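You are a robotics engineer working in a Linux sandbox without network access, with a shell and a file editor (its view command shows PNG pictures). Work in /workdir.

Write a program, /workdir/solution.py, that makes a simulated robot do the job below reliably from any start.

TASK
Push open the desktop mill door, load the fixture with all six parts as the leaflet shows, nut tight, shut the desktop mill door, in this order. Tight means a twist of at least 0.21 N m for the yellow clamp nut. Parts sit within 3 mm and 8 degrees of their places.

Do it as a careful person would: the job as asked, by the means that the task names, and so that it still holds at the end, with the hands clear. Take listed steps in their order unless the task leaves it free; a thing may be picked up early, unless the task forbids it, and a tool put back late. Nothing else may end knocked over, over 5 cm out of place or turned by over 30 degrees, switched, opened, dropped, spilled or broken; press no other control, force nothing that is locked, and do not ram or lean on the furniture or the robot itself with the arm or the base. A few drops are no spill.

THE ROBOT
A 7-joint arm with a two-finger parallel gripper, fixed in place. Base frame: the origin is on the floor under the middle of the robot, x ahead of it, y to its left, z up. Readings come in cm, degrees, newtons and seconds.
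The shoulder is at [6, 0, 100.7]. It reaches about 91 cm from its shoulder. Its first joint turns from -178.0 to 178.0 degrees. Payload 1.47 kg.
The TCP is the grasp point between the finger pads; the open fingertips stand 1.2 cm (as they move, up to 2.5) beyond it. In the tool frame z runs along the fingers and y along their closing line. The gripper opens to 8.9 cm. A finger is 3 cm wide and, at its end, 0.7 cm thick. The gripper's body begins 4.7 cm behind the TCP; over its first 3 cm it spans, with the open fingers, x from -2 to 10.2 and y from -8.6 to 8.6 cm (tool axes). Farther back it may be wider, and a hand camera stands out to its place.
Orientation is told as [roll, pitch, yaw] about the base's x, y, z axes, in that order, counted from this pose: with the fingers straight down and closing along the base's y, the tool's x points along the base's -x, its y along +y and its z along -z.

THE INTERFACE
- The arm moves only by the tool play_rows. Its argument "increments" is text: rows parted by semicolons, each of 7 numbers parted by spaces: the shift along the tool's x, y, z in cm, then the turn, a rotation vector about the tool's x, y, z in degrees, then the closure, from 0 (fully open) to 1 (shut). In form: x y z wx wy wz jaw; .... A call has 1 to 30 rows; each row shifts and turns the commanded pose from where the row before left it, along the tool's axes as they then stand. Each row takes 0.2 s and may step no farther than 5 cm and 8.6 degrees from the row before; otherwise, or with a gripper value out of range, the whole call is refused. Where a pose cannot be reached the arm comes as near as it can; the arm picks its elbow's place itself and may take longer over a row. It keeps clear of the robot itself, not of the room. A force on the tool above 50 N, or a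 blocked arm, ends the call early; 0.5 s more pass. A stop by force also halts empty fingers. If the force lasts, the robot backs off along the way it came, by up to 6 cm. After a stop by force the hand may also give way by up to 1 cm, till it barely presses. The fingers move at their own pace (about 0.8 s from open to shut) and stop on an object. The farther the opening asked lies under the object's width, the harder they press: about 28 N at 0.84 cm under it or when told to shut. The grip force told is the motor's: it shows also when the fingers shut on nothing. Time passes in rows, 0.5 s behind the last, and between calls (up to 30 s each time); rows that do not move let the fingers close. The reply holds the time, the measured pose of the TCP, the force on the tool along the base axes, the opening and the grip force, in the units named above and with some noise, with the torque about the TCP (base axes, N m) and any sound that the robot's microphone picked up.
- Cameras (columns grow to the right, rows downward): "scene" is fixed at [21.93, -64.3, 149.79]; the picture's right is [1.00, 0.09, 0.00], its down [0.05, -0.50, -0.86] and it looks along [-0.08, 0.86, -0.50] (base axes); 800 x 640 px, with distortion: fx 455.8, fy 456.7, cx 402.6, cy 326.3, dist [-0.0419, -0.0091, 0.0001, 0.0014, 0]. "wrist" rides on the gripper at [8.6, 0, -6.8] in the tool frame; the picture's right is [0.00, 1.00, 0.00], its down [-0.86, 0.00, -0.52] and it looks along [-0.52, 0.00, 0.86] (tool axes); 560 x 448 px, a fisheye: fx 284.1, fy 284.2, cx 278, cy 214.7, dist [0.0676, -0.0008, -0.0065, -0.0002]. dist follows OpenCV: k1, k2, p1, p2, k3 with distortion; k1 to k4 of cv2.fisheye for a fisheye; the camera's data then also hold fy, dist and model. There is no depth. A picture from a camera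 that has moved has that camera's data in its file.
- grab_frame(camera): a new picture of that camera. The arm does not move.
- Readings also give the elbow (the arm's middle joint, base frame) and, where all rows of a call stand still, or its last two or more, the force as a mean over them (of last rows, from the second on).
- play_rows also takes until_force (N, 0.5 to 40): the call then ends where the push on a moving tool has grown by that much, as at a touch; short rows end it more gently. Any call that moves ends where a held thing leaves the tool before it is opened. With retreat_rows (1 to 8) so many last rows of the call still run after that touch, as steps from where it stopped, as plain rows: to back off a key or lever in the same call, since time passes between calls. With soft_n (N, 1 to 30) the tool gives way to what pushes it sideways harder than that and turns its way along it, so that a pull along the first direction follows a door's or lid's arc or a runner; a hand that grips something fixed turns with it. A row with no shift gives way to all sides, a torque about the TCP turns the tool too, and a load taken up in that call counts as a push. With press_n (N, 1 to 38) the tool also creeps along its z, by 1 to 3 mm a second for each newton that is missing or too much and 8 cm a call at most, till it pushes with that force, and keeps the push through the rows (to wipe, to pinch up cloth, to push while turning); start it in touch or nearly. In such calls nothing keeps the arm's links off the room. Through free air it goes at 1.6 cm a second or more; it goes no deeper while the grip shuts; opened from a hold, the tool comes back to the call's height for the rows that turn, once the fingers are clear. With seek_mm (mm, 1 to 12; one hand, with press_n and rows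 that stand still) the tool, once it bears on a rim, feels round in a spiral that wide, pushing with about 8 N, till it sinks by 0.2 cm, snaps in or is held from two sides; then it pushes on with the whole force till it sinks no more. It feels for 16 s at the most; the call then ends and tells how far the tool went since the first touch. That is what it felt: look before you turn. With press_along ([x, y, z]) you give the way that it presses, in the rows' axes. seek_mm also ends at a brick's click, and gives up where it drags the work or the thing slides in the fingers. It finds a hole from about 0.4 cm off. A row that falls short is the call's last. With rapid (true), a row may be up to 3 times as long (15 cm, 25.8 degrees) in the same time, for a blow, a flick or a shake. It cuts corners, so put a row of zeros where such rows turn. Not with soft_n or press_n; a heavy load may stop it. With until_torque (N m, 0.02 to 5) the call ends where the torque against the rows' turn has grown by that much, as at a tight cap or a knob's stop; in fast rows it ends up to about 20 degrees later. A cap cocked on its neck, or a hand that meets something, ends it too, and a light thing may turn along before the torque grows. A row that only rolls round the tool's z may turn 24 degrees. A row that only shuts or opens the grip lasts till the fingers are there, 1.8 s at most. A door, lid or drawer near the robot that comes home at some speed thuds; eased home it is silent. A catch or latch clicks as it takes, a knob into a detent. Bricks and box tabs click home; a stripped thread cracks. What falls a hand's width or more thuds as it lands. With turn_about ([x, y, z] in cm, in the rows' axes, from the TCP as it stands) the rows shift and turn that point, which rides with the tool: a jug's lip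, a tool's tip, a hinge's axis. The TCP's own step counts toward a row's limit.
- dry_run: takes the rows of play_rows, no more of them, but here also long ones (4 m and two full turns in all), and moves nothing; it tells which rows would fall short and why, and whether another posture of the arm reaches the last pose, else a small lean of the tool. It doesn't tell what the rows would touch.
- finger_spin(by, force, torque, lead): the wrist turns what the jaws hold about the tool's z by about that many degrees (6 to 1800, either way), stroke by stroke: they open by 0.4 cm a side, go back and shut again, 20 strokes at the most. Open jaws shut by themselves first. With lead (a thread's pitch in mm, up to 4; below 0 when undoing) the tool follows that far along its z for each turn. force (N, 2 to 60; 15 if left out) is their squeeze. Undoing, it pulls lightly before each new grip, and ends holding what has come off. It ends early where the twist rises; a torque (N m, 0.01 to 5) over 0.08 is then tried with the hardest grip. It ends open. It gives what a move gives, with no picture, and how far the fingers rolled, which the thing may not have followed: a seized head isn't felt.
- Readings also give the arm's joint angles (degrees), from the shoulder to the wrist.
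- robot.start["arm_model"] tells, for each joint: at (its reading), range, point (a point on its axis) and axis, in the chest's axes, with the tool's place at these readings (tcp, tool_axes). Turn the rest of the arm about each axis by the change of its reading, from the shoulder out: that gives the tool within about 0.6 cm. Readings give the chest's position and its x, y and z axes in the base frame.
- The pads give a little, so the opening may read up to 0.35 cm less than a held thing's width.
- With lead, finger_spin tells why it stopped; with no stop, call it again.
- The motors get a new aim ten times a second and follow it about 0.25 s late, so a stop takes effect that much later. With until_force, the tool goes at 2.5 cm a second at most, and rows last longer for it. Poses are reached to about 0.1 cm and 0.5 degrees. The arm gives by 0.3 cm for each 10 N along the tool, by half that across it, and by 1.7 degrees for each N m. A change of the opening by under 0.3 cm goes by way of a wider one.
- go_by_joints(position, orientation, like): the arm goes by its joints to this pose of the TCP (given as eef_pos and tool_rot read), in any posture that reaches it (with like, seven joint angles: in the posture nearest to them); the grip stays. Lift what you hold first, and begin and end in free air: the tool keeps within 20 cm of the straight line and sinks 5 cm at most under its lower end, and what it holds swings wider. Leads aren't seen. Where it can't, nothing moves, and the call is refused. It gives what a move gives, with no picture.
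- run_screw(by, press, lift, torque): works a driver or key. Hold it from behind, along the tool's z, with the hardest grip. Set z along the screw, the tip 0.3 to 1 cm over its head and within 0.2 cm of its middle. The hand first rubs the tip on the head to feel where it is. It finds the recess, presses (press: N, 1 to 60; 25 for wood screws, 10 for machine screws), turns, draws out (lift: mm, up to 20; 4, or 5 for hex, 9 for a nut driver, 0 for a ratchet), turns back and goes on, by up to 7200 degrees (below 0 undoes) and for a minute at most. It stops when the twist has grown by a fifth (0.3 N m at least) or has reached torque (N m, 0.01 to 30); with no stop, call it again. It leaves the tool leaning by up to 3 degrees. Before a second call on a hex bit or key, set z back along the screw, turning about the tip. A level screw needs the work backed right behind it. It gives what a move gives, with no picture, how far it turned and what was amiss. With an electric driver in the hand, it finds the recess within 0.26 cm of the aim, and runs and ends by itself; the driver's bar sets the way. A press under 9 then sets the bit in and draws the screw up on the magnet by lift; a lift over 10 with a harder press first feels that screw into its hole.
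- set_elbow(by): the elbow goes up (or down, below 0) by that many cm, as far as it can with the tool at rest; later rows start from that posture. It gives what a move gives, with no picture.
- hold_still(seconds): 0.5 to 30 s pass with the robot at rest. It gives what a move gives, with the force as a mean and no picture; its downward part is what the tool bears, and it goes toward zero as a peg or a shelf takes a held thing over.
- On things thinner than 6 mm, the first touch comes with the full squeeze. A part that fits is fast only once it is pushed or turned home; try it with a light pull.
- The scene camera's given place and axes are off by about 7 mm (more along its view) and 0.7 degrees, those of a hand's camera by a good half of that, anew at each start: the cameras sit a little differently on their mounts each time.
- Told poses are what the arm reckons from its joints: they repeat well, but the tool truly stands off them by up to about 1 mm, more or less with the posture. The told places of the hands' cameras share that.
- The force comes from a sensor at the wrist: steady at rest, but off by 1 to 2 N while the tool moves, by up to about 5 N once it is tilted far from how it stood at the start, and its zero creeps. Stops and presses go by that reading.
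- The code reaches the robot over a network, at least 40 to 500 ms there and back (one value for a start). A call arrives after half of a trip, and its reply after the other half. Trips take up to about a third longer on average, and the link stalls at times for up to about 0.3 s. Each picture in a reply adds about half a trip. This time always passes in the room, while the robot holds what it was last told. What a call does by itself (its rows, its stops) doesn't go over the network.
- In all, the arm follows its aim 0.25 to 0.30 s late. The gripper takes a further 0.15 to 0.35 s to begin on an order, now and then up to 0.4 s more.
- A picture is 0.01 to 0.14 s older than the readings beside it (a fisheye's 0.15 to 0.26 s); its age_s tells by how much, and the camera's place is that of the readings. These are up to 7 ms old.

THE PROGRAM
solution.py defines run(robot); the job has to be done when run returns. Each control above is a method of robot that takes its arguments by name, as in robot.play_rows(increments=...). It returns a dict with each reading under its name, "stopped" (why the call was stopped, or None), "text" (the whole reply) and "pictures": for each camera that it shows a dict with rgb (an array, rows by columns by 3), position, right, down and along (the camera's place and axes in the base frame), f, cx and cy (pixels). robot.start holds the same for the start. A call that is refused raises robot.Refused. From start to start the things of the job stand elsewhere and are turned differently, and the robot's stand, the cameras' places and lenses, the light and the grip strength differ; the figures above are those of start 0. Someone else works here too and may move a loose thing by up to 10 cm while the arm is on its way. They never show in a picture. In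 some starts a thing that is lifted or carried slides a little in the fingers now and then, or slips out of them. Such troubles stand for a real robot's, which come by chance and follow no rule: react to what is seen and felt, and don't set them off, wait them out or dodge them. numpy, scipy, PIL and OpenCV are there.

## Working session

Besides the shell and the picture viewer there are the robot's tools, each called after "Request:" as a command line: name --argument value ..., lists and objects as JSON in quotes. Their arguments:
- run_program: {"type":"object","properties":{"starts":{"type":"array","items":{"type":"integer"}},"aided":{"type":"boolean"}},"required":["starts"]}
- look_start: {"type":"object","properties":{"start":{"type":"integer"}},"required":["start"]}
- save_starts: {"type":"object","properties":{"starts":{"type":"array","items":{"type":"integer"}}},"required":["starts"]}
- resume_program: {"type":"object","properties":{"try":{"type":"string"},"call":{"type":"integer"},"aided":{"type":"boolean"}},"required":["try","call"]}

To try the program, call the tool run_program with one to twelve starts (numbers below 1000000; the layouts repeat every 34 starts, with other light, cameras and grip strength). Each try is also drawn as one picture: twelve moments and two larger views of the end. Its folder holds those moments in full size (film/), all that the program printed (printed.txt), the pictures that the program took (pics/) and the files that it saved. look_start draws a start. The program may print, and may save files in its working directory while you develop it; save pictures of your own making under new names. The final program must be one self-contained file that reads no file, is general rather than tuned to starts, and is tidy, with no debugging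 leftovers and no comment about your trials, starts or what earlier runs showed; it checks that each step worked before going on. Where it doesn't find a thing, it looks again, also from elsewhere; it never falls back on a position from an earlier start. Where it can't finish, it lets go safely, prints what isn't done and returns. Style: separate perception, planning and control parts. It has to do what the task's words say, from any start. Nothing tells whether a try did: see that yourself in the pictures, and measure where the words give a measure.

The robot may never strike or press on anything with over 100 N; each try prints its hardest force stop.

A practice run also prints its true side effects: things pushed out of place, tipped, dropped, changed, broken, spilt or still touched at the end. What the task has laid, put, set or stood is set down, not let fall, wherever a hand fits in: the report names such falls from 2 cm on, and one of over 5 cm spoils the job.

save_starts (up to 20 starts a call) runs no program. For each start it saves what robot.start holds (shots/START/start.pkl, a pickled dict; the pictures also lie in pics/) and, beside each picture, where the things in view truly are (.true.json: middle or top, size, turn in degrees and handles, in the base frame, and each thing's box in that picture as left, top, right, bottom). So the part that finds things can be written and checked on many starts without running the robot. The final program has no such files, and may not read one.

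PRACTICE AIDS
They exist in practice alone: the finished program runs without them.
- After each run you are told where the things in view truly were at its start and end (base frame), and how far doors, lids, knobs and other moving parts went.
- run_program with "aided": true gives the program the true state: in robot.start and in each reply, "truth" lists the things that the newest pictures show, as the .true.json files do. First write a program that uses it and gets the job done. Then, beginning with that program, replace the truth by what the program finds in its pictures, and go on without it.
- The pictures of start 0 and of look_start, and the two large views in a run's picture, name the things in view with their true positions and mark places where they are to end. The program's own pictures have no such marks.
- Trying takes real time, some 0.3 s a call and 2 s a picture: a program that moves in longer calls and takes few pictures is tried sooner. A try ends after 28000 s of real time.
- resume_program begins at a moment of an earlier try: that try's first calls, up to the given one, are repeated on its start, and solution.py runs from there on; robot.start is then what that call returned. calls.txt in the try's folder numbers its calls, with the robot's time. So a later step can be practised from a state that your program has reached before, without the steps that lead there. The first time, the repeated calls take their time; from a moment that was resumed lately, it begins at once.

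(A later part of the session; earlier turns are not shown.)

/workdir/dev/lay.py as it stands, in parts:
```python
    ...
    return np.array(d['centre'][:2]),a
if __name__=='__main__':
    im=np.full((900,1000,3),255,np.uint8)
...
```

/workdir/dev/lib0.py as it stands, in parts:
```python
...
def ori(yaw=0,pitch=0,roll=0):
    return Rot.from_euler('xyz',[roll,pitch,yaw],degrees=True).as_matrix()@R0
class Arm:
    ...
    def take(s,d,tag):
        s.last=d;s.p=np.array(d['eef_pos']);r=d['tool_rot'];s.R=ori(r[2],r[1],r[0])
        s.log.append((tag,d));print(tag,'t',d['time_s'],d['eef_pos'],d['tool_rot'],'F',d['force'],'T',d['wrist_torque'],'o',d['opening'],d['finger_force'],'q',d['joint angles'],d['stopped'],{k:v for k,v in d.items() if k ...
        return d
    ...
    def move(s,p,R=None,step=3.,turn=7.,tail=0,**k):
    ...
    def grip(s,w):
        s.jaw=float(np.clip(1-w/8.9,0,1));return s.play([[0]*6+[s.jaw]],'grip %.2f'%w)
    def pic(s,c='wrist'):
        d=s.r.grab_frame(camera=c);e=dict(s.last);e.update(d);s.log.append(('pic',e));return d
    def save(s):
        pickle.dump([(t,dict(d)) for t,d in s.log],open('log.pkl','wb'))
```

View /workdir/dev/a.png

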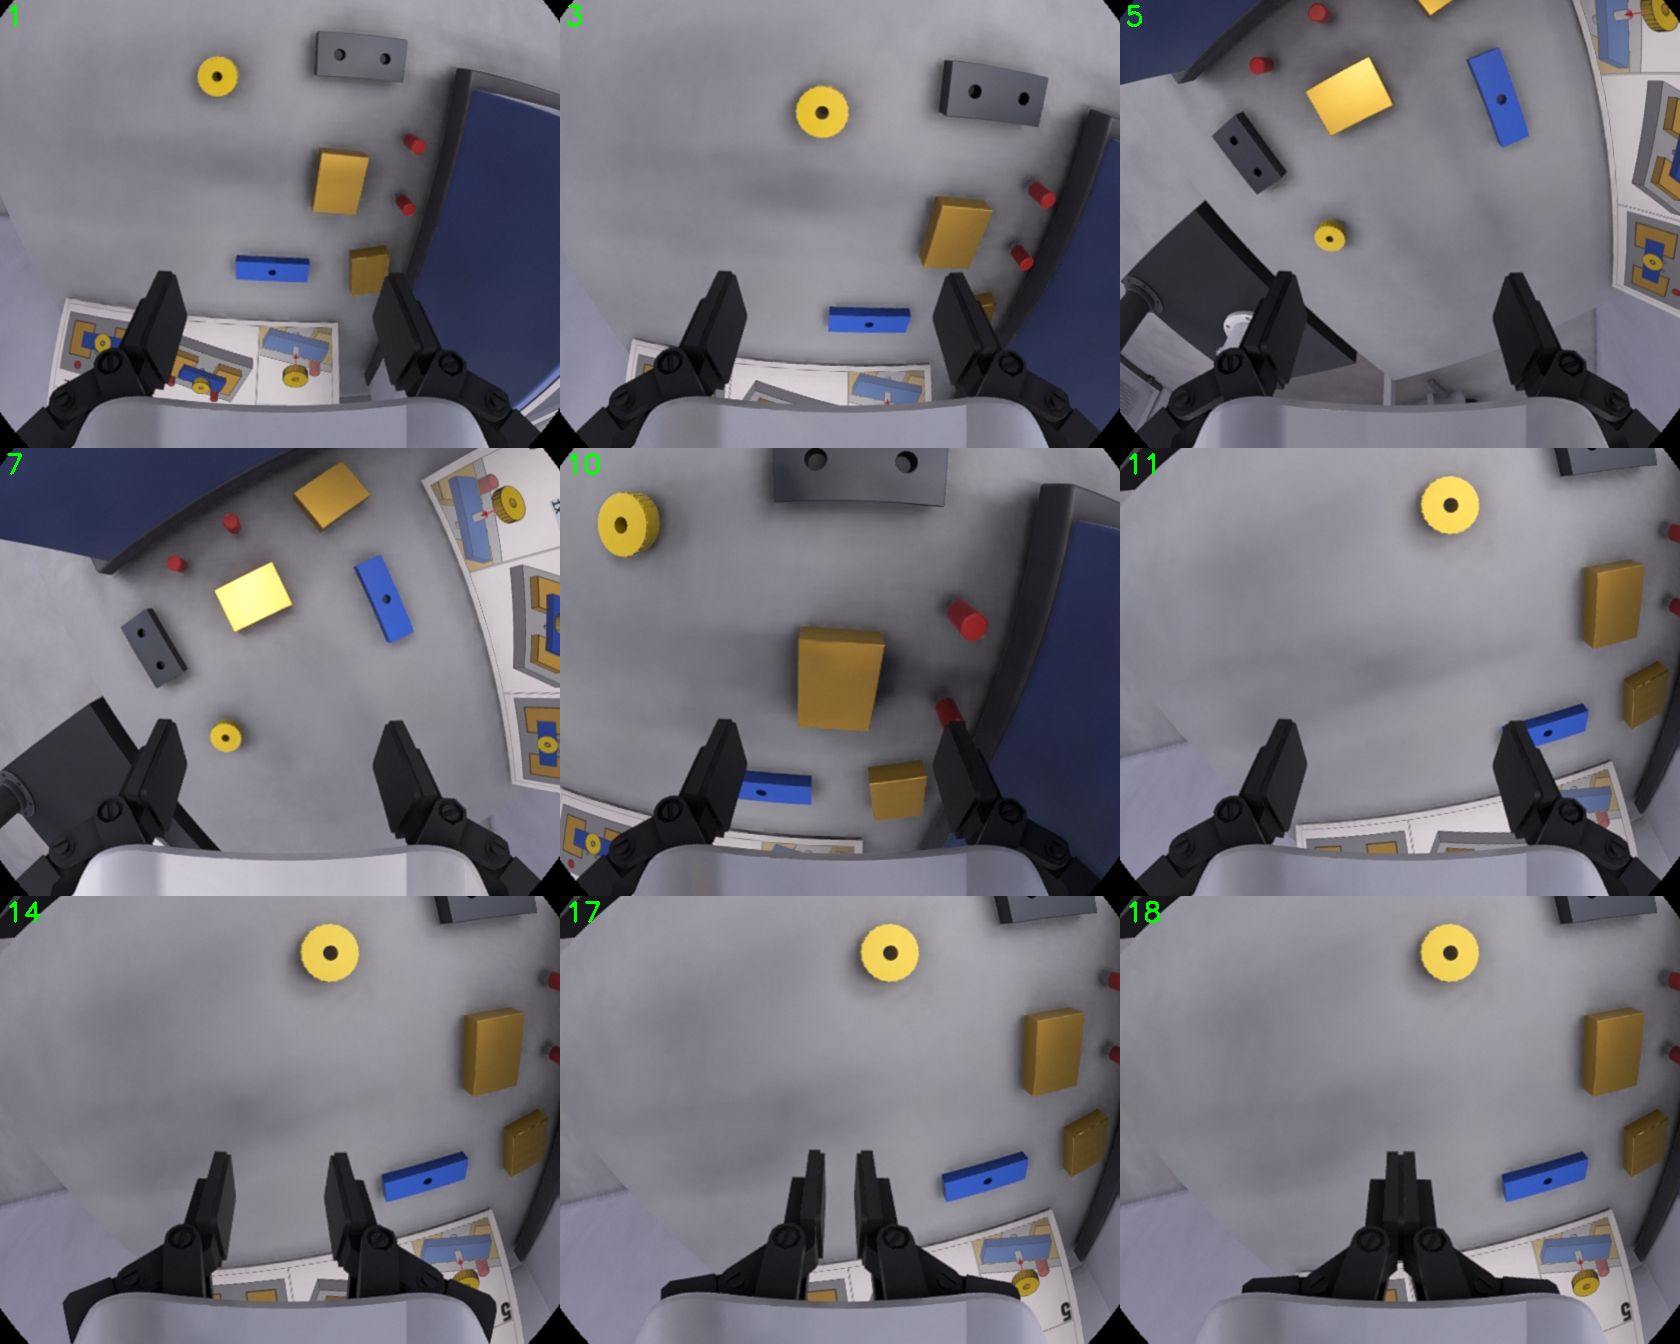

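View /workdir/dev/b.png

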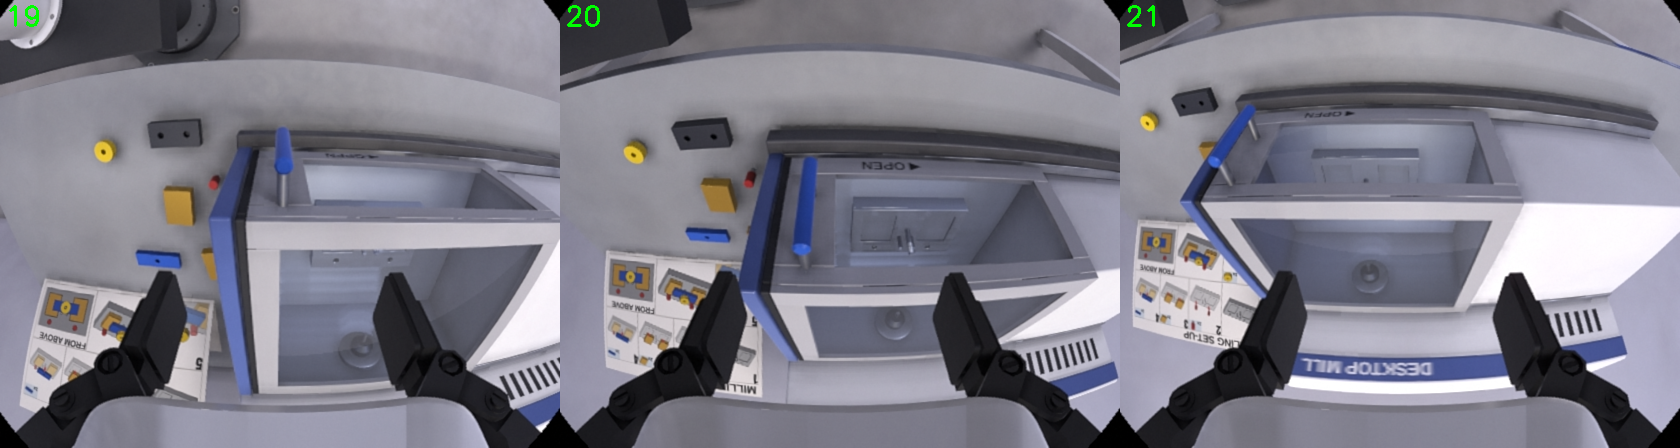

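View /workdir/runs/005_start0/film.png

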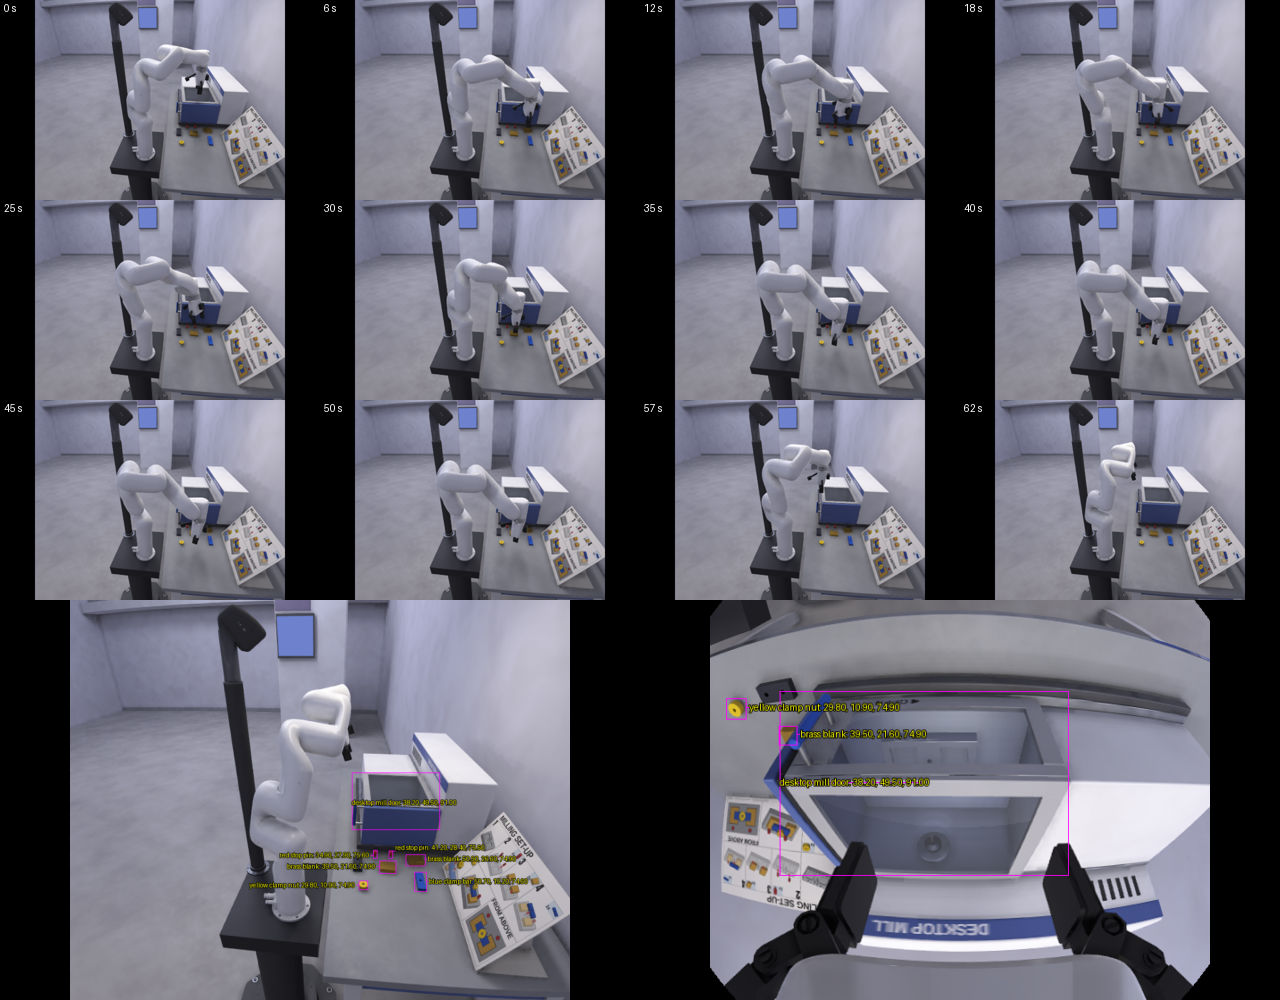

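```bash
cd /workdir; python3 - <<'E'
import pickle,cv2,numpy as np
L=pickle.load(open('runs/005_start0/log.pkl','rb'))
P=[d['pictures']['wrist'] for t,d in L if t=='pic']
def c(im,x,y,h=45):
    im=cv2.copyMakeBorder(im[:,:,::-1].copy(),100,100,100,100,0)
    return cv2.resize(im[y-h+100:y+h+100,x-h+100:x+h+100],(360,360),interpolation=cv2.INTER_CUBIC)
S=lambda s:pickle.load(open(f'shots/{s}/start.pkl','rb'))['pictures']['scene']['rgb']
r1=[c(P[10]['rgb'],68,75),c(P[10]['rgb'],405,168),c(P[11]['rgb'],535,120),c(P[18]['rgb'],280,280)]
r2=[c(P[11]['rgb'],160,295),c(S(4),333,332,15),c(S(4),382,352,15),c(S(11),290,215,90)]
cv2.imwrite('dev/a.png',np.vstack([np.hstack(r1),np.hstack(r2)]))
from scipy.spatial.transform import Rotation as Rot
R0=np.diag([-1.,1.,-1.])
for t,d in L:
    if t=='pic':
        p=d['pictures']['wrist'];R=Rot.from_euler('xyz',d['tool_rot'],degrees=True).as_matrix()@R0
        C=np.c_[p['right'],p['down'],p['along']]
        print(np.round(R.T@(p['position']-d['eef_pos']),3),np.round(Rot.from_matrix(R.T@C).as_euler('zyx',degrees=True),2),p['age_s'])
for s in range(1,6):
    d=pickle.load(open(f'shots/{s}/start.pkl','rb'))
    p=d['pictures']['wrist'];R=Rot.from_euler('xyz',d['tool_rot'],degrees=True).as_matrix()@R0
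    C=np.c_[p['right'],p['down'],p['along']]
    print(s,np.round(R.T@(p['position']-d['eef_pos']),3),np.round(Rot.from_matrix(R.T@C).as_euler('zyx',degrees=True),2),p['f'],p['cx'],p['cy'],p['dist'])
E
```

```text
[ 8.59   0.092 -6.82 ] [ 9.011e+01 -3.113e+01  1.000e-02] 0.177
[ 8.62   0.095 -6.75 ] [ 9.00e+01 -3.11e+01 -4.00e-02] 0.194
[ 8.58   0.115 -6.76 ] [ 9.00e+01 -3.11e+01 -7.00e-02] 0.206
[ 8.61   0.095 -6.77 ] [ 9.002e+01 -3.110e+01 -4.000e-02] 0.197
[ 8.712  0.107 -6.77 ] [ 90.08 -31.11   0.1 ] 0.182
[ 8.738 -0.015 -6.765] [ 90.09 -31.18   0.1 ] 0.177
[ 8.735 -0.098 -6.735] [ 9.005e+01 -3.122e+01  6.000e-02] 0.195
[ 8.762 -0.014 -6.709] [ 90.09 -31.12  -0.  ] 0.18
[ 8.68   0.108 -6.788] [ 90.08 -31.09   0.12] 0.179
[ 8.622  0.114 -6.78 ] [ 9.001e+01 -3.115e+01  2.000e-02] 0.196
[ 8.6    0.134 -6.78 ] [ 9.009e+01 -3.107e+01  2.000e-02] 0.186
[ 8.611  0.132 -6.754] [ 9.005e+01 -3.109e+01  7.000e-02] 0.201
[ 8.614  0.098 -6.745] [ 9.004e+01 -3.110e+01 -3.000e-02] 0.197
[ 8.614  0.098 -6.745] [ 9.004e+01 -3.110e+01 -3.000e-02] 0.193
[ 8.614  0.098 -6.745] [ 9.004e+01 -3.109e+01 -3.000e-02] 0.179
[ 8.614  0.098 -6.745] [ 9.004e+01 -3.110e+01 -3.000e-02] 0.175
[ 8.614  0.098 -6.745] [ 9.004e+01 -3.110e+01 -3.000e-02] 0.175
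[ 8.614  0.098 -6.745] [ 9.004e+01 -3.109e+01 -3.000e-02] 0.194
[ 8.614  0.098 -6.745] [ 9.004e+01 -3.109e+01 -3.000e-02] 0.189
[ 8.604  0.108 -6.75 ] [ 9.009e+01 -3.115e+01  2.000e-02] 0.186
[ 8.601  0.134 -6.753] [ 9.011e+01 -3.108e+01  3.000e-02] 0.199
[ 8.592  0.104 -6.749] [ 9.009e+01 -3.107e+01  4.000e-02] 0.192
1 [ 8.528  0.01  -6.805] [ 8.999e+01 -3.113e+01 -4.000e-02] 284.1 278.0 214.7 [ 0.0676 -0.0008 -0.0065 -0.0002]
2 [ 8.588 -0.07  -6.775] [ 9.001e+01 -3.118e+01 -2.000e-02] 284.1 278.0 214.7 [ 0.0676 -0.0008 -0.0065 -0.0002]
3 [ 8.612  0.112 -6.795] [ 9.003e+01 -3.114e+01 -6.000e-02] 284.1 278.0 214.7 [ 0.0676 -0.0008 -0.0065 -0.0002]
4 [ 8.87  0.03 -6.78] [ 8.994e+01 -3.115e+01 -5.000e-02] 284.1 278.0 214.7 [ 0.0676 -0.0008 -0.0065 -0.0002]
5 [ 8.59 -0.11 -6.75] [ 9.004e+01 -3.113e+01  1.000e-02] 284.1 278.0 214.7 [ 0.0676 -0.0008 -0.0065 -0.0002]
```

View /workdir/dev/a.png

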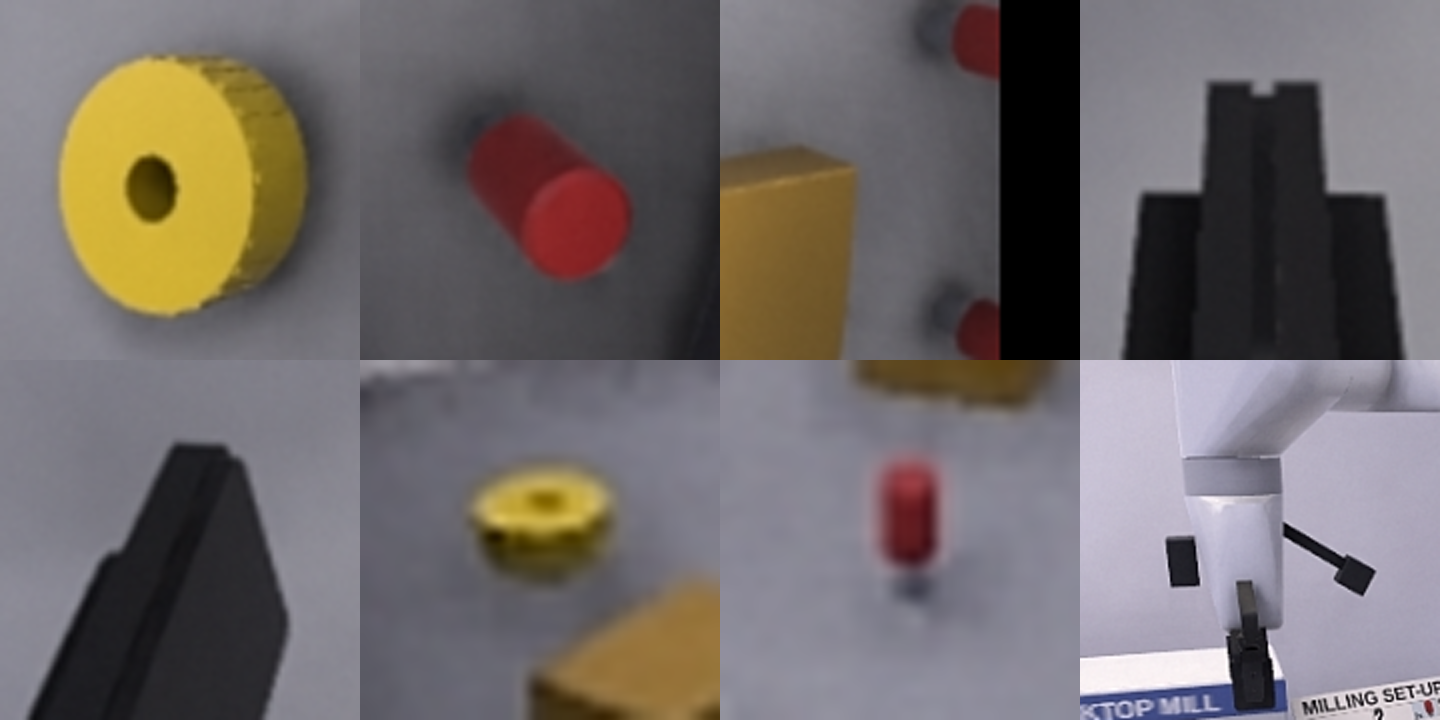

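```bash
cd /workdir; cat > dev/vis.py <<'E'
import pickle,cv2,numpy as np
from scipy.spatial.transform import Rotation as Rot
from scipy import ndimage as ndi
from scipy.optimize import least_squares
R0=np.diag([-1.,1.,-1.])
def rz(a):
    a=np.radians(a);return np.array([[np.cos(a),-np.sin(a),0],[np.sin(a),np.cos(a),0],[0,0,1]])
def rv(w): return Rot.from_rotvec(w,degrees=True).as_matrix()
MP=np.array([8.67,0,-6.77]);MR=Rot.from_euler('zyx',[90,-31.12,0],degrees=True).as_matrix()
class V:
    def __init__(s,d,c='wrist'):
        p=d['pictures'][c];s.d=d;s.rgb=p['rgb'];s.f=np.array([p['f'],p['fy']]);s.c=np.array([p['cx'],p['cy']]);s.k=np.array(p['dist']);s.fish=p['model']=='fisheye'
        s.tp=np.array(d['eef_pos']);s.tR=Rot.from_euler('xyz',d['tool_rot'],degrees=True).as_matrix()@R0
        s.p=np.array(p['position']);s.R=np.c_[p['right'],p['down'],p['along']]
        if c=='wrist':
            s.tR=Rot.from_matrix(s.R).as_matrix()@MR.T
            s.mount(np.zeros(6))
        im=s.rgb.astype(np.float32);m=im.reshape(-1,3);m=m[(m.min(1)>60)&(m.max(1)<240)]
        g=np.median(m/m.mean(1,keepdims=True),0);im=im/g;r,gg,b=im[...,0],im[...,1],im[...,2]
        s.ch={'y':(r+gg)/2-b,'r':r-(gg+b)/2,'b':b-r,'g':im.mean(2)}
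    def mount(s,x):
        s.p=s.tp+s.tR@(MP+x[:3]);s.R=s.tR@rv(x[3:6])@MR;return s
    def proj(s,P):
        q=(np.asarray(P,float)-s.p)@s.R
        if s.fish:
            r=np.hypot(q[...,0],q[...,1])+1e-12;t=np.arctan2(r,q[...,2]);k=s.k;t2=t*t
            return q[...,:2]*(t*(1+t2*(k[0]+t2*(k[1]+t2*(k[2]+t2*k[3]))))/r)[...,None]*s.f+s.c
        K=np.array([[s.f[0],0,s.c[0]],[0,s.f[1],s.c[1]],[0,0,1]])
        return cv2.projectPoints(q.reshape(-1,1,3),np.zeros(3),np.zeros(3),K,s.k)[0].reshape(q.shape[:-1]+(2,))
    def ray(s,uv):
        K=np.array([[s.f[0],0,s.c[0]],[0,s.f[1],s.c[1]],[0,0,1]]);uv=np.asarray(uv,float)
        u=(cv2.fisheye.undistortPoints if s.fish else cv2.undistortPoints)(uv.reshape(-1,1,2),K,s.k).reshape(-1,2)
        d=np.c_[u,np.ones(len(u))]@s.R.T;return (d/np.linalg.norm(d,axis=1)[:,None]).reshape(uv.shape[:-1]+(3,))
    def onz(s,uv,z,ax=2):
        d=s.ray(uv);return s.p+d*((z-s.p[ax])/d[...,ax])[...,None]
def tri(obs):
    A=np.zeros((3,3));b=np.zeros(3)
    for v,uv in obs:
        d=v.ray(uv);M=np.eye(3)-np.outer(d,d);A+=M;b+=M@v.p
    p=np.linalg.solve(A,b);return np.round(p,2),[round(float(np.linalg.norm(v.proj(p)-uv)),1) for v,uv in obs]
def load(run):
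    return [V(d,list(d['pictures'])[0]) for t,d in pickle.load(open(f'/workdir/runs/{run}/log.pkl','rb')) if t=='pic']
def box(a,b,z0,z1): return np.array([[i*a/2,j*b/2,z] for i in(-1,1) for j in(-1,1) for z in(z0,z1)])
def cyl(r,z0,z1,n=36):
    t=np.arange(n)*2*np.pi/n;return np.vstack([np.c_[r*np.cos(t),r*np.sin(t),np.full(n,z)] for z in(z0,z1)])
def sil(v,W,sp=0.25):
    d=W-v.p;a=d.mean(0);a/=np.linalg.norm(a);e1=np.cross(v.R[:,1],a);e1/=np.linalg.norm(e1);e2=np.cross(a,e1)
    q=np.c_[d@e1,d@e2]/(d@a)[:,None];h=cv2.convexHull((q*1000).astype(np.float32),returnPoints=False).ravel()
    I=[];J=[];T=[]
    for i,j in zip(h,np.roll(h,-1)):
        L=np.linalg.norm(q[i]-q[j])*v.f[0];n=max(1,int(L/3))
        ts=(np.arange(n)+.5)/n
        if n>3: ts=ts[1:-1]
        for t in ts:I.append(i);J.append(j);T.append(t)
    I,J,T=np.array(I),np.array(J),np.array(T)[:,None]
    P=W[I]*(1-T)+W[J]*T;uv=v.proj(P);t=v.proj(P+1e-3*(W[J]-W[I]))-uv;t/=np.linalg.norm(t,axis=1)[:,None]
    n=np.c_[t[:,1],-t[:,0]]
    if ((uv-uv.mean(0))*n).sum()<0:n=-n
    return I,J,T,uv,n
def edges(img,uv,n,R,minc=8):
    s=np.arange(-R-2,R+2.01,.25);Q=uv[:,None]+s[None,:,None]*n[:,None]
    pr=ndi.map_coordinates(img,[Q[...,1],Q[...,0]],order=1,cval=np.nan)
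    g=-ndi.gaussian_filter1d(pr,3,axis=1,order=1,mode='nearest')*4
    ok=np.isfinite(pr).all(1);g=np.nan_to_num(g);k=g[:,8:-8].argmax(1)+8;i=np.arange(len(k))
    a,b,c=g[i,k-1],g[i,k],g[i,k+1];o=s[k]+.25*.5*(a-c)/np.minimum(a-2*b+c,-1e-6)
    ok&=(b>minc)&(b>=a)&(b>=c)
    return uv+o[:,None]*n,ok
E
cat > dev/cal1.py <<'E'
import sys;sys.path.insert(0,'/workdir/dev')
from vis import *
def calib(Vs,T,free=True,verbose=True):
    objs=[t for t in T if t['name'].split()[-1] in('pin','blank','bar','nut')]
    x0=np.r_[np.zeros(6),74, .7,1.0,3.2, 1.6,.6,1.8, 4.4,6,1.8,8.4,2.8,1.2,0,0,np.ravel([[*t['centre'][:2],t['yaw']] for t in objs])]
    def verts(x,i):
        n=objs[i]['name'].split()[-1];o=x[21+3*i:24+3*i]
        M={'pin':lambda:cyl(*x[7:10],24),'nut':lambda:cyl(*x[10:13]),'blank':lambda:box(x[13],x[14],0,x[15]),'bar':lambda:box(x[16],x[17],0,x[18])}[n]()
        return M@rz(o[2]).T+[o[0],o[1],x[6]]
    sig=np.r_[[.5]*3,[.6]*3,.5,.1,.5,.1,.1,.5,.02,[.1,.1,.02]*2,[1e-4]*2,[.5,.5,5]*len(objs)]
    x=x0.copy();c0=Vs[0].c.copy()
    for R in (10,5,3,2,2):
        ob=[]
        for v in Vs:
            v.mount(x)
            for i,t in enumerate(objs):
                W=verts(x,i)
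                if ((W-v.p)@v.R[:,2]).min()<2:continue
                I,J,Tt,uv,n=sil(v,W)
                e,ok=edges(v.ch[{'pin':'r','bar':'b'}.get(t['name'].split()[-1],'y')],uv,n,R)
                ok&=ndi.map_coordinates(v.ch['g'],(e+3*n).T[::-1],order=0)>50
                if ok.mean()>.7:ob.append((v,i,I[ok],J[ok],Tt[ok],e[ok],n[ok]))
        def res(x,split=False):
            W=[verts(x,i) for i in range(len(objs))];[v.mount(x) for v in Vs]
            r=[((v.proj(W[i][I]*(1-Tt)+W[i][J]*Tt)+x[19:21]-e)*n).sum(1) for v,i,I,J,Tt,e,n in ob]
            return r if split else np.r_[np.concatenate(r),(x-x0)/sig]
        x=least_squares(res,x,loss='soft_l1',f_scale=.5,max_nfev=12,x_scale=sig).x
    np.set_printoptions(precision=3,suppress=True,linewidth=160)
    print('mount',x[:6],'table',x[6].round(3),'rms',np.concatenate(res(x,True)).std().round(3))
    if verbose:
        print('dims',x[7:21]);print((x-x0)[21:].reshape(-1,3))
    return x
if __name__=='__main__':
    Vs=load('005_start0');T=pickle.load(open('/workdir/runs/005_start0/log.pkl','rb'))[0][1]['truth']
    x=calib(Vs[:12]+Vs[19:21],T);np.save('/workdir/dev/m0.npy',x)
    for ids in ([1,2,3,4,5,6],[0,1,4,6],[1,7,8,9],[0,3,5,8],[2,6,9,10]):
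        print(ids);calib([Vs[i] for i in ids],T,verbose=False)
E
time python3 dev/cal1.py
```

```text
mount [ 0.723 -0.098 -0.656  0.253  0.237 -0.565] table 74.043 rms 0.467
dims [ 0.661  1.121  3.105  1.622  1.701  1.69   4.335  5.91   1.715  8.342  2.744  1.117  0.    -0.   ]
[[-0.008 -0.03   0.239]
 [ 0.022 -0.023 -0.809]
 [-0.005  0.025 -0.114]
 [-0.045 -0.025 -0.117]
 [ 0.018  0.023  0.317]
 [ 0.04  -0.02   0.44 ]]
[1, 2, 3, 4, 5, 6]
mount [ 0.781 -0.107 -0.347  0.255  0.157 -0.627] table 73.66 rms 0.424
[0, 1, 4, 6]
mount [ 0.781 -0.056 -0.332  0.095  0.18   0.072] table 73.63 rms 0.451
[1, 7, 8, 9]
mount [ 0.781 -0.15  -0.714  0.055  0.209 -0.366] table 73.889 rms 0.469
[0, 3, 5, 8]
mount [ 0.81  -0.123 -0.554  0.104  0.162 -0.391] table 73.791 rms 0.371
[2, 6, 9, 10]
mount [ 0.678  0.059 -0.648  0.558  0.318 -0.434] table 74.027 rms 0.384
real	0m11.578s
user	0m20.622s
sys	0m0.263s
```

```bash
cd /workdir; export OMP_NUM_THREADS=1 OPENBLAS_NUM_THREADS=1; python3 - <<'E'
import sys;sys.path.insert(0,'dev')
from vis import *
Vs=load('005_start0');x=np.load('dev/m0.npy')
np.set_printoptions(linewidth=200)
print(Vs[10].rgb[230,232:245].T);print(Vs[11].rgb[57,295:308].T);print(Vs[18].rgb[250:263,270].T);print(Vs[5].rgb[100,358:371].T)
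print(Vs[11].rgb[150:170,150:170].reshape(-1,3).std(0))
out=[]
for i in (10,5,6,7,8,4,2,21):
    v=Vs[i].mount(x);c=v.proj([29.84,10.88,74.9]);h=int(2.4*284/np.linalg.norm(v.p-[29.8,10.9,74.9])*1.2);k=360/(2*h)
    M=np.array([[k,0,-(c[0]-h)*k],[0,k,-(c[1]-h)*k]]);im=cv2.warpAffine(v.rgb[:,:,::-1].copy(),M,(360,360),flags=cv2.INTER_CUBIC)
    for r,z,col in((1.6,1.8,(0,0,255)),(1.6,.6,(255,0,0)),(1.6,0,(0,255,0))):
        for p in v.proj(cyl(r,z,z,18)+[29.84,10.88,74.02]):cv2.circle(im,tuple(np.round(M@[*p,1]).astype(int)),1,col,-1)
    out.append(im)
cv2.imwrite('dev/a.png',np.vstack([np.hstack(out[:4]),np.hstack(out[4:])]))
E
```

```text
[[ 60  58  57  55  58  79 108 129 134 134 134 135 135]
 [ 60  57  56  53  53  67  87 101 103 103 103 104 104]
 [ 64  62  61  55  48  49  53  53  50  47  47  48  48]]
[[104  98  91  88  91 118 176 227 250 252 251 251 251]
 [103  96  89  86  84 104 154 198 218 219 218 218 217]
 [106  98  91  85  73  69  87 101 101  94  91  91  92]]
[[136 136 138 137 127  85  46  31  31  33  33  33  33]
 [134 134 136 135 125  82  44  30  30  32  32  32  32]
 [141 142 143 142 132  88  49  34  35  37  36  36  37]]
[[114 114 112 105  82  57  51  60  65  64  62  62  62]
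 [113 113 112 106  85  66  66  81  91  92  92  92  92]
 [119 118 119 120 111 107 123 152 173 180 181 182 182]]
[1.04957134 0.96557949 1.1678934 ]
```

View /workdir/dev/a.png

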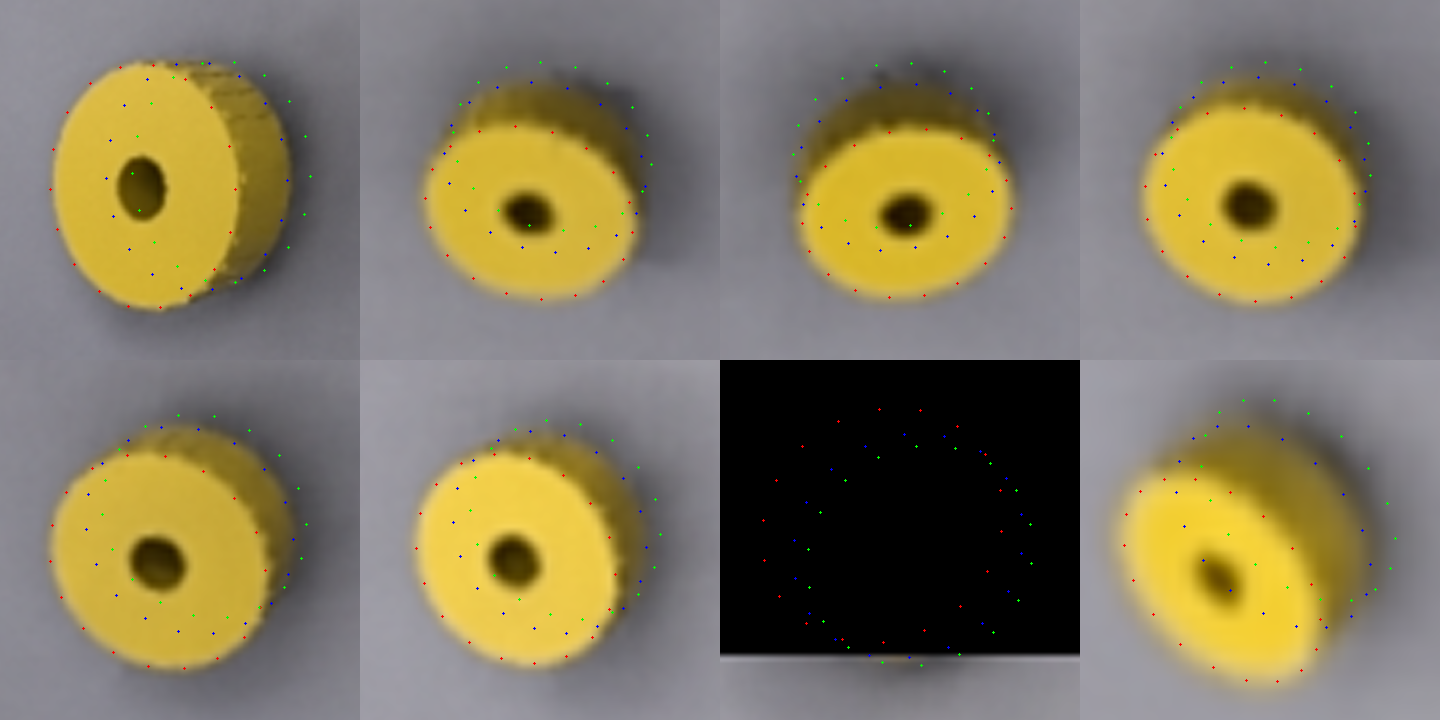

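```bash
cd /workdir; export OMP_NUM_THREADS=1 OPENBLAS_NUM_THREADS=1; cat >> dev/vis.py <<'E'
def drawboxes(v,B,k=2,crop=None):
    im=cv2.resize(v.rgb[:,:,::-1].copy(),None,fx=k,fy=k,interpolation=cv2.INTER_CUBIC)
    cols=[(0,255,0),(0,0,255),(0,255,255),(255,0,255),(255,255,0),(0,128,255)]
    for bi,b in enumerate(B):
        C=np.array([[x,y,z] for x in b[0:2] for y in b[2:4] for z in b[4:6]],float)
        for i in range(8):
            for m in(1,2,4):
                if not i&m:
                    P=np.linspace(C[i],C[i|m],40);P=P[(P-v.p)@v.R[:,2]>1]
                    if len(P)>1:cv2.polylines(im,[np.round(((v.proj(P)+.5)*k-.5)*16).astype(np.int32)],False,cols[bi%6],1,cv2.LINE_AA,4)
    return im if crop is None else im[int(crop[1]*k):int(crop[3]*k),int(crop[0]*k):int(crop[2]*k)]
E
python3 - <<'E'
import sys;sys.path.insert(0,'dev')
from vis import *
Vs=load('005_start0');x=np.load('dev/m0.npy');[v.mount(x) for v in Vs]
s0=V(pickle.load(open('shots/0/start.pkl','rb'))).mount(x)
print('htop',tri([(Vs[19],(284,168)),(Vs[20],(242,248)),(Vs[21],(95,161))]))
print('hbot',tri([(Vs[19],(283,131)),(Vs[20],(250,161)),(Vs[21],(130,110))]))
print('wall',tri([(Vs[19],(210,215)),(Vs[20],(181,288)),(Vs[21],(61,201)),(s0,(237,27))]))
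print('plinth',tri([(Vs[19],(237,132)),(Vs[20],(208,131)),(Vs[21],(117,96)),(Vs[1],(471,69)),(Vs[10],(516,38))]))
print('plinth foot',Vs[1].onz((457,70),74),Vs[10].onz((481,38),74),Vs[10].onz((415,290),74))
print('door far top',tri([(Vs[20],(538,275)),(Vs[21],(401,200))]))
print('plinth far',Vs[21].onz((538,118),78))
print('wall back',tri([(Vs[19],(238,392)),(Vs[20],(235,360)),(s0,(253,339))]))
B=[(29.5,75,31.5,97,74,77.5),(30.3,56,32,34,77.5,96),(30.2,56,34.8,64.5,78,96.3),(56,75,32,96,77.5,108),(25.4,26.8,36.6,38,82.5,93.5)]
sc=V(pickle.load(open('shots/0/start.pkl','rb')),'scene')
cv2.imwrite('dev/a.png',np.vstack([np.hstack([drawboxes(Vs[20],B,1.5),drawboxes(Vs[21],B,1.5)]),np.hstack([drawboxes(Vs[2],B,1.5),drawboxes(sc,B,3,(420,190,700,414))])]))
E
```

```text
htop (array([26.23, 37.35, 92.64]), [1.3, 0.2, 0.9])
hbot (array([25.94, 37.37, 83.27]), [1.0, 1.0, 1.5])
wall (array([29.43, 31.95, 94.63]), [1.9, 2.4, 1.3, 2.3])
plinth (array([27.47, 31.9 , 76.62]), [2.6, 4.7, 1.6, 3.2, 11.1])
plinth foot [27.98935939 32.30554802 74.        ] [27.78859088 32.31464854 74.        ] [45.51480569 32.34618723 74.        ]
door far top (array([29.32, 66.54, 94.64]), [0.2, 0.2])
plinth far [26.6793813  97.11855588 78.        ]
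wall back (array([58.75, 32.05, 94.6 ]), [3.8, 4.9, 2.8])
```

View /workdir/dev/a.png

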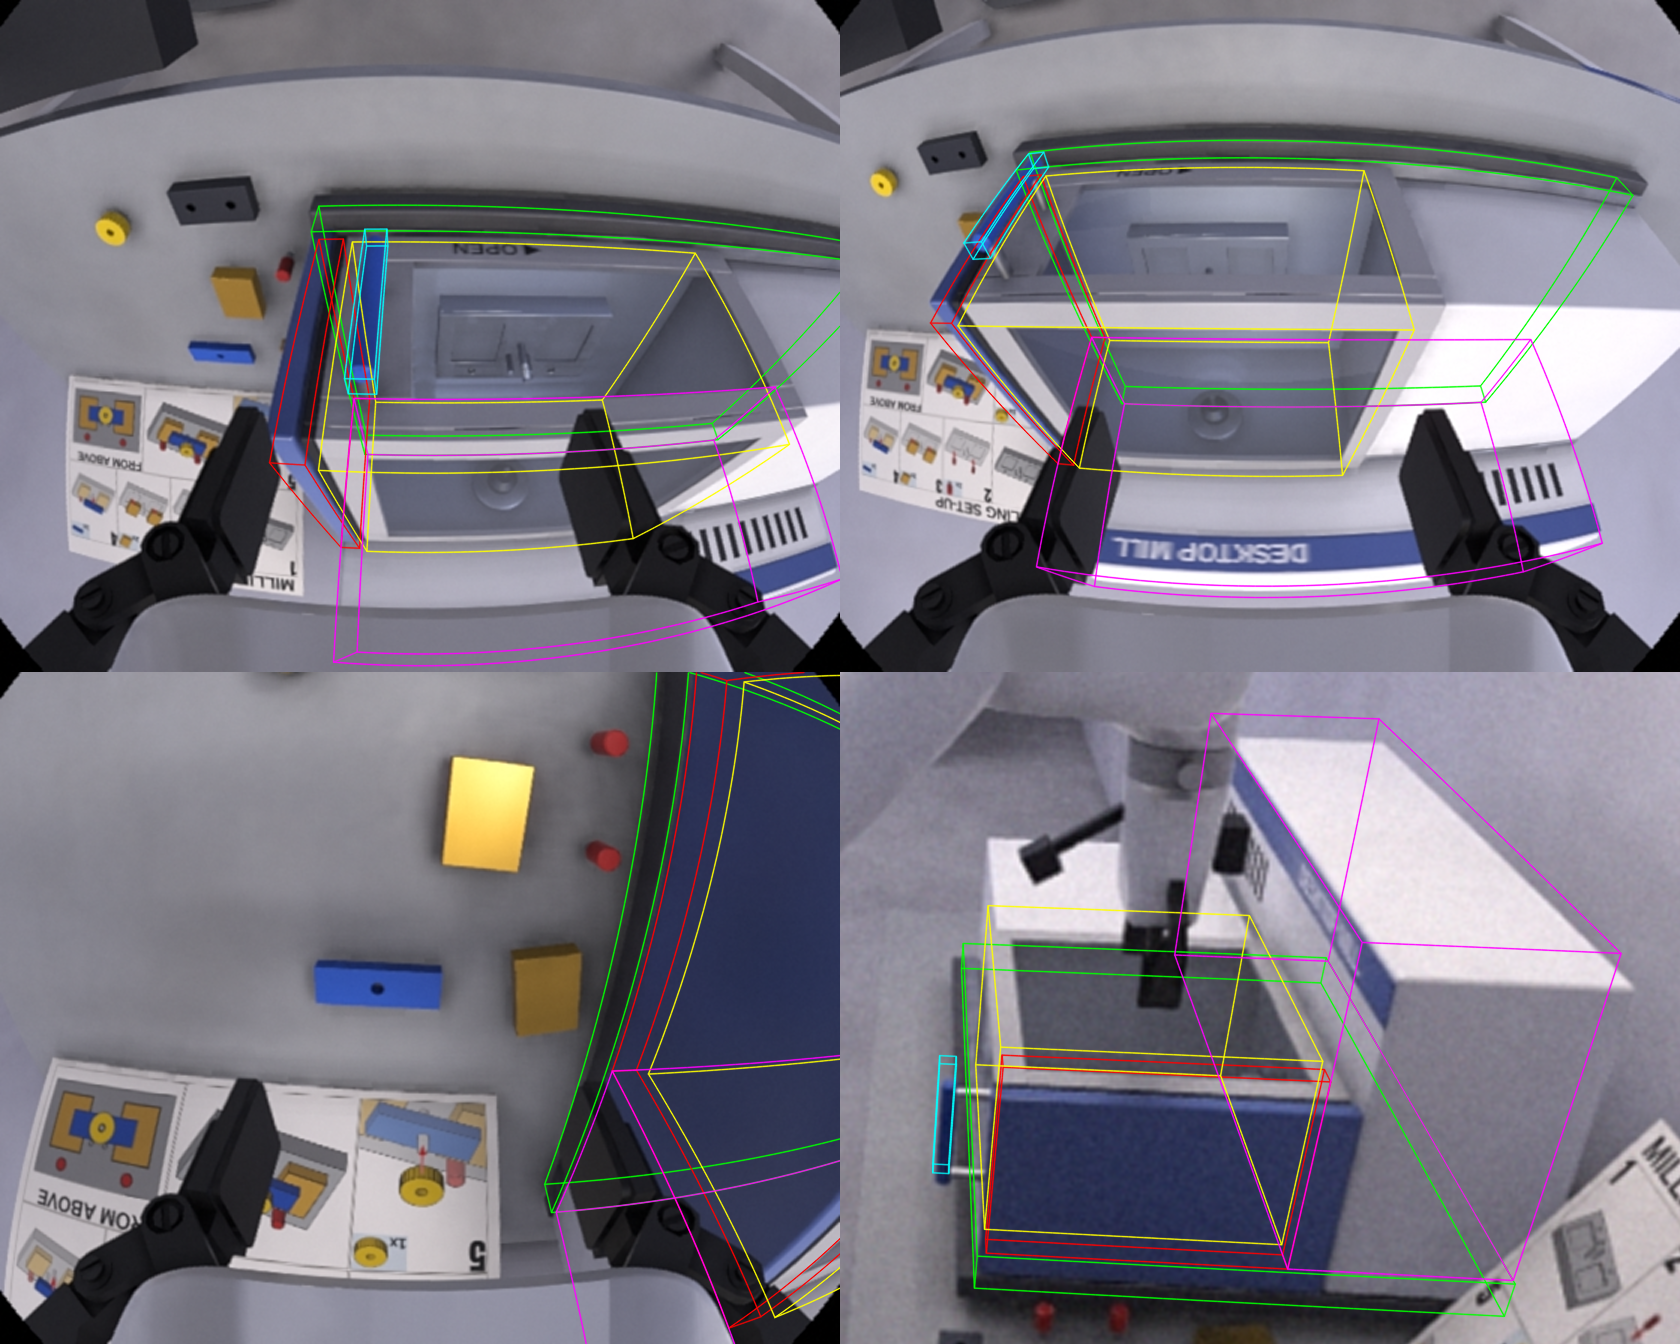

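```bash
cd /workdir; sed -i "s/,'T',d\['wrist_torque'\]/,'T',d['wrist_torque']/; s/,'q',d\['joint angles'\]//" dev/lib0.py; cat > dev/e2.py <<'E'
def run(robot):
    a=Arm(robot)
    try:
        a.move([26.1,38.5,102],ori(0,0,15));a.grip(5)
        a.move([26.1,38.5,92],until_force=5);a.pic()
        for y in (42,50,60,66):
            a.move([26.1,y,92],until_force=25,tail=2)
        a.move([26.1,73,92],until_force=12);a.pic();a.pic('scene')
        a.move(a.cp+[0,-1,0]);a.move(a.cp+[0,-1,7])
        a.move([34,49,100],ori(0),tail=2);a.pic()
        for p,R in (([38,48,92],ori(0)),([40,48,88],ori(0)),([33,48,87],ori(0)),([38,49,88],ori(-90)),([39,49,90],ori(-45)),([28,49,86],ori(0,-20)),([38,52,87],ori(-90,-15))):
            a.move(p,R,tail=2,until_force=8);a.pic()
        a.pic('scene')
    finally: a.save()
E
cat dev/lib0.py dev/e2.py > solution.py
```

```text
(no output)
```

Request:
run_program --starts '[0]' --aided true

```text
start 0: the program ran to its end; ended at 62 s after 30 calls; force stops 0; side effects: none; picture: runs/006_start0/film.png
truly, at the start (base frame, cm): desktop mill door middle [38.2, 49.5, 91.0], slid to 0.0 (shut 0.0, open 31.0); red stop pin middle [41.2, 28.4, 75.6], turned 164.0 degrees; red stop pin middle [34.9, 27.9, 75.6], turned -117.0 degrees; brass blank middle [50.9, 26.6, 74.9], turned 99.0 degrees; brass blank middle [39.5, 21.6, 74.9], turned 86.0 degrees; blue clamp bar middle [50.7, 15.2, 74.6], turned 87.0 degrees; yellow clamp nut middle [29.8, 10.9, 74.9], turned 10.0 degrees; stop pin holder middle [28.0, 22.5, 74.8], turned -90.0 degrees
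truly, at the end (base frame, cm): desktop mill door middle [38.2, 80.5, 91.0], slid to 31.0 (shut 0.0, open 31.0); red stop pin middle [41.2, 28.4, 75.6], turned 164.0 degrees; red stop pin middle [34.9, 27.9, 75.6], turned -117.0 degrees; brass blank middle [50.9, 26.6, 74.9], turned 99.0 degrees; brass blank middle [39.5, 21.6, 74.9], turned 86.0 degrees; blue clamp bar middle [50.7, 15.2, 74.6], turned 87.0 degrees; yellow clamp nut middle [29.8, 10.9, 74.9], turned 10.0 degrees; stop pin holder middle [28.0, 22.5, 74.8], turned -90.0 degrees
truly, parts that move: desktop mill door slides from 0 (shut) to 310 (open) mm: 0 at the start, 0 to 310 on the way, 310 at the end
 T [-0.09, 0.19, 0.07] o 5.04 1.0 None {'mean force': [1.83, -3.05, 1.31]}
move [26.1 50.  92. ] t 15.0 [26.14, 49.83, 91.92] [14.6, 0.1, -0.1] F [2.2, -3.3, -0.4] T [-0.01, 0.18, 0.07] o 5.04 1.3 None {'mean force': [2.24, -3.27, -0.39]}
move [26.1 60.  92. ] t 20.1 [26.12, 59.89, 91.94] [14.6, 0.1, -0.1] F [2.0, -3.2, 0.7] T [-0.06, 0.15, 0.06] o 5.04 1.5 None {'mean force': [2.04, -3.35, 0.74]}
move [26.1 66.  92. ] t 23.5 [26.15, 65.89, 91.94] [14.7, 0.1, 0.0] F [2.4, -2.8, 0.8] T [-0.01, 0.24, 0.08] o 5.04 1.3 None {'mean force': [2.17, -2.79, 1.04]}
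move [26.1 73.  92. ] t 26.2 [26.14, 69.54, 91.92] [14.4, 0.3, -0.1] F [1.0, -4.5, 1.5] T [-0.11, 0.13, 0.04] o 5.08 1.7 stopped in row 3: the force on the tool changed by as much as was asked; the commanded pose now lies on the row's line, as far along as the tool got {'stopped in row 3': "the force on the tool changed by as much as was asked; the commanded pose now lies on the row's line, as far along as the tool got"}
move [26.14 68.54 91.92] t 27.4 [26.04, 68.72, 91.94] [15.1, -0.1, -0.1] F [1.2, -0.2, 0.4] T [0.02, 0.18, 0.05] o 5.0 0.1 None 
move [26.14 67.54 98.92] t 28.9 [26.05, 67.57, 98.91] [15.1, -0.1, -0.2] F [1.3, -0.3, 0.4] T [0.02, 0.19, 0.05] o 5.0 0.1 None 
move [ 34.  49. 100.] t 31.4 [33.97, 49.08, 99.87] [0.5, -0.3, 0.0] F [0.1, 0.1, 0.2] T [-0.01, 0.02, 0.0] o 5.0 0.1 None {'mean force': [0.16, -0.38, 0.43]}
move [38. 48. 92.] t 36.2 [37.97, 48.12, 91.89] [0.5, -0.3, 0.0] F [0.5, -0.3, 0.4] T [0.04, 0.07, 0.0] o 5.0 0.0 None {'mean force': [0.54, -0.21, 0.39]}
move [40. 48. 88.] t 39.3 [40.02, 48.19, 87.9] [0.5, -0.3, 0.0] F [0.3, -0.3, 0.6] T [0.04, 0.04, 0.01] o 5.0 0.1 None {'mean force': [0.23, -0.18, 0.35]}
move [33. 48. 87.] t 43.4 [33.0, 48.18, 86.86] [0.5, -0.3, 0.0] F [0.1, -0.2, 0.4] T [0.02, 0.02, 0.0] o 5.0 0.1 None {'mean force': [0.26, -0.25, 0.41]}
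move [38. 49. 88.] t 47.3 [37.99, 49.21, 87.94] [0.4, 0.4, -90.0] F [0.2, -0.3, 0.2] T [0.03, 0.02, -0.01] o 5.0 0.2 None {'mean force': [0.17, -0.19, 0.38]}
move [39. 49. 90.] t 50.0 [39.02, 49.15, 89.96] [0.6, 0.3, -44.7] F [0.1, 0.0, 0.4] T [-0.01, 0.02, 0.0] o 5.0 0.1 None {'mean force': [0.16, -0.2, 0.32]}
move [28. 49. 86.] t 55.9 [28.01, 49.17, 85.91] [0.6, -20.3, 0.0] F [0.3, -0.3, -0.1] T [0.04, 0.04, 0.02] o 5.0 0.0 None {'mean force': [0.48, -0.01, 0.07]}
move [38. 52. 87.] t 61.3 [38.03, 52.16, 87.02] [0.4, -14.4, -89.7] F [-0.8, 0.0, -0.3] T [-0.01, -0.12, 0.03] o 5.0 0.1 None {'mean force': [-0.7, 0.14, -0.08]}
```

```bash
cd /workdir; export OMP_NUM_THREADS=1 OPENBLAS_NUM_THREADS=1; python3 - <<'E'
import sys;sys.path.insert(0,'dev')
from vis import *
Vs=load('006_start0')
ims=[v.rgb[:,:,::-1].copy() for v in Vs]
for i,im in enumerate(ims):cv2.putText(im,str(i),(5,25),0,0.9,(0,255,0),2)
cv2.imwrite('dev/a.png',np.vstack([np.hstack([ims[j] for j in r]) for r in ((1,3,4),(5,6,7),(8,9,10))]))
E
```

```text
(no output)
```

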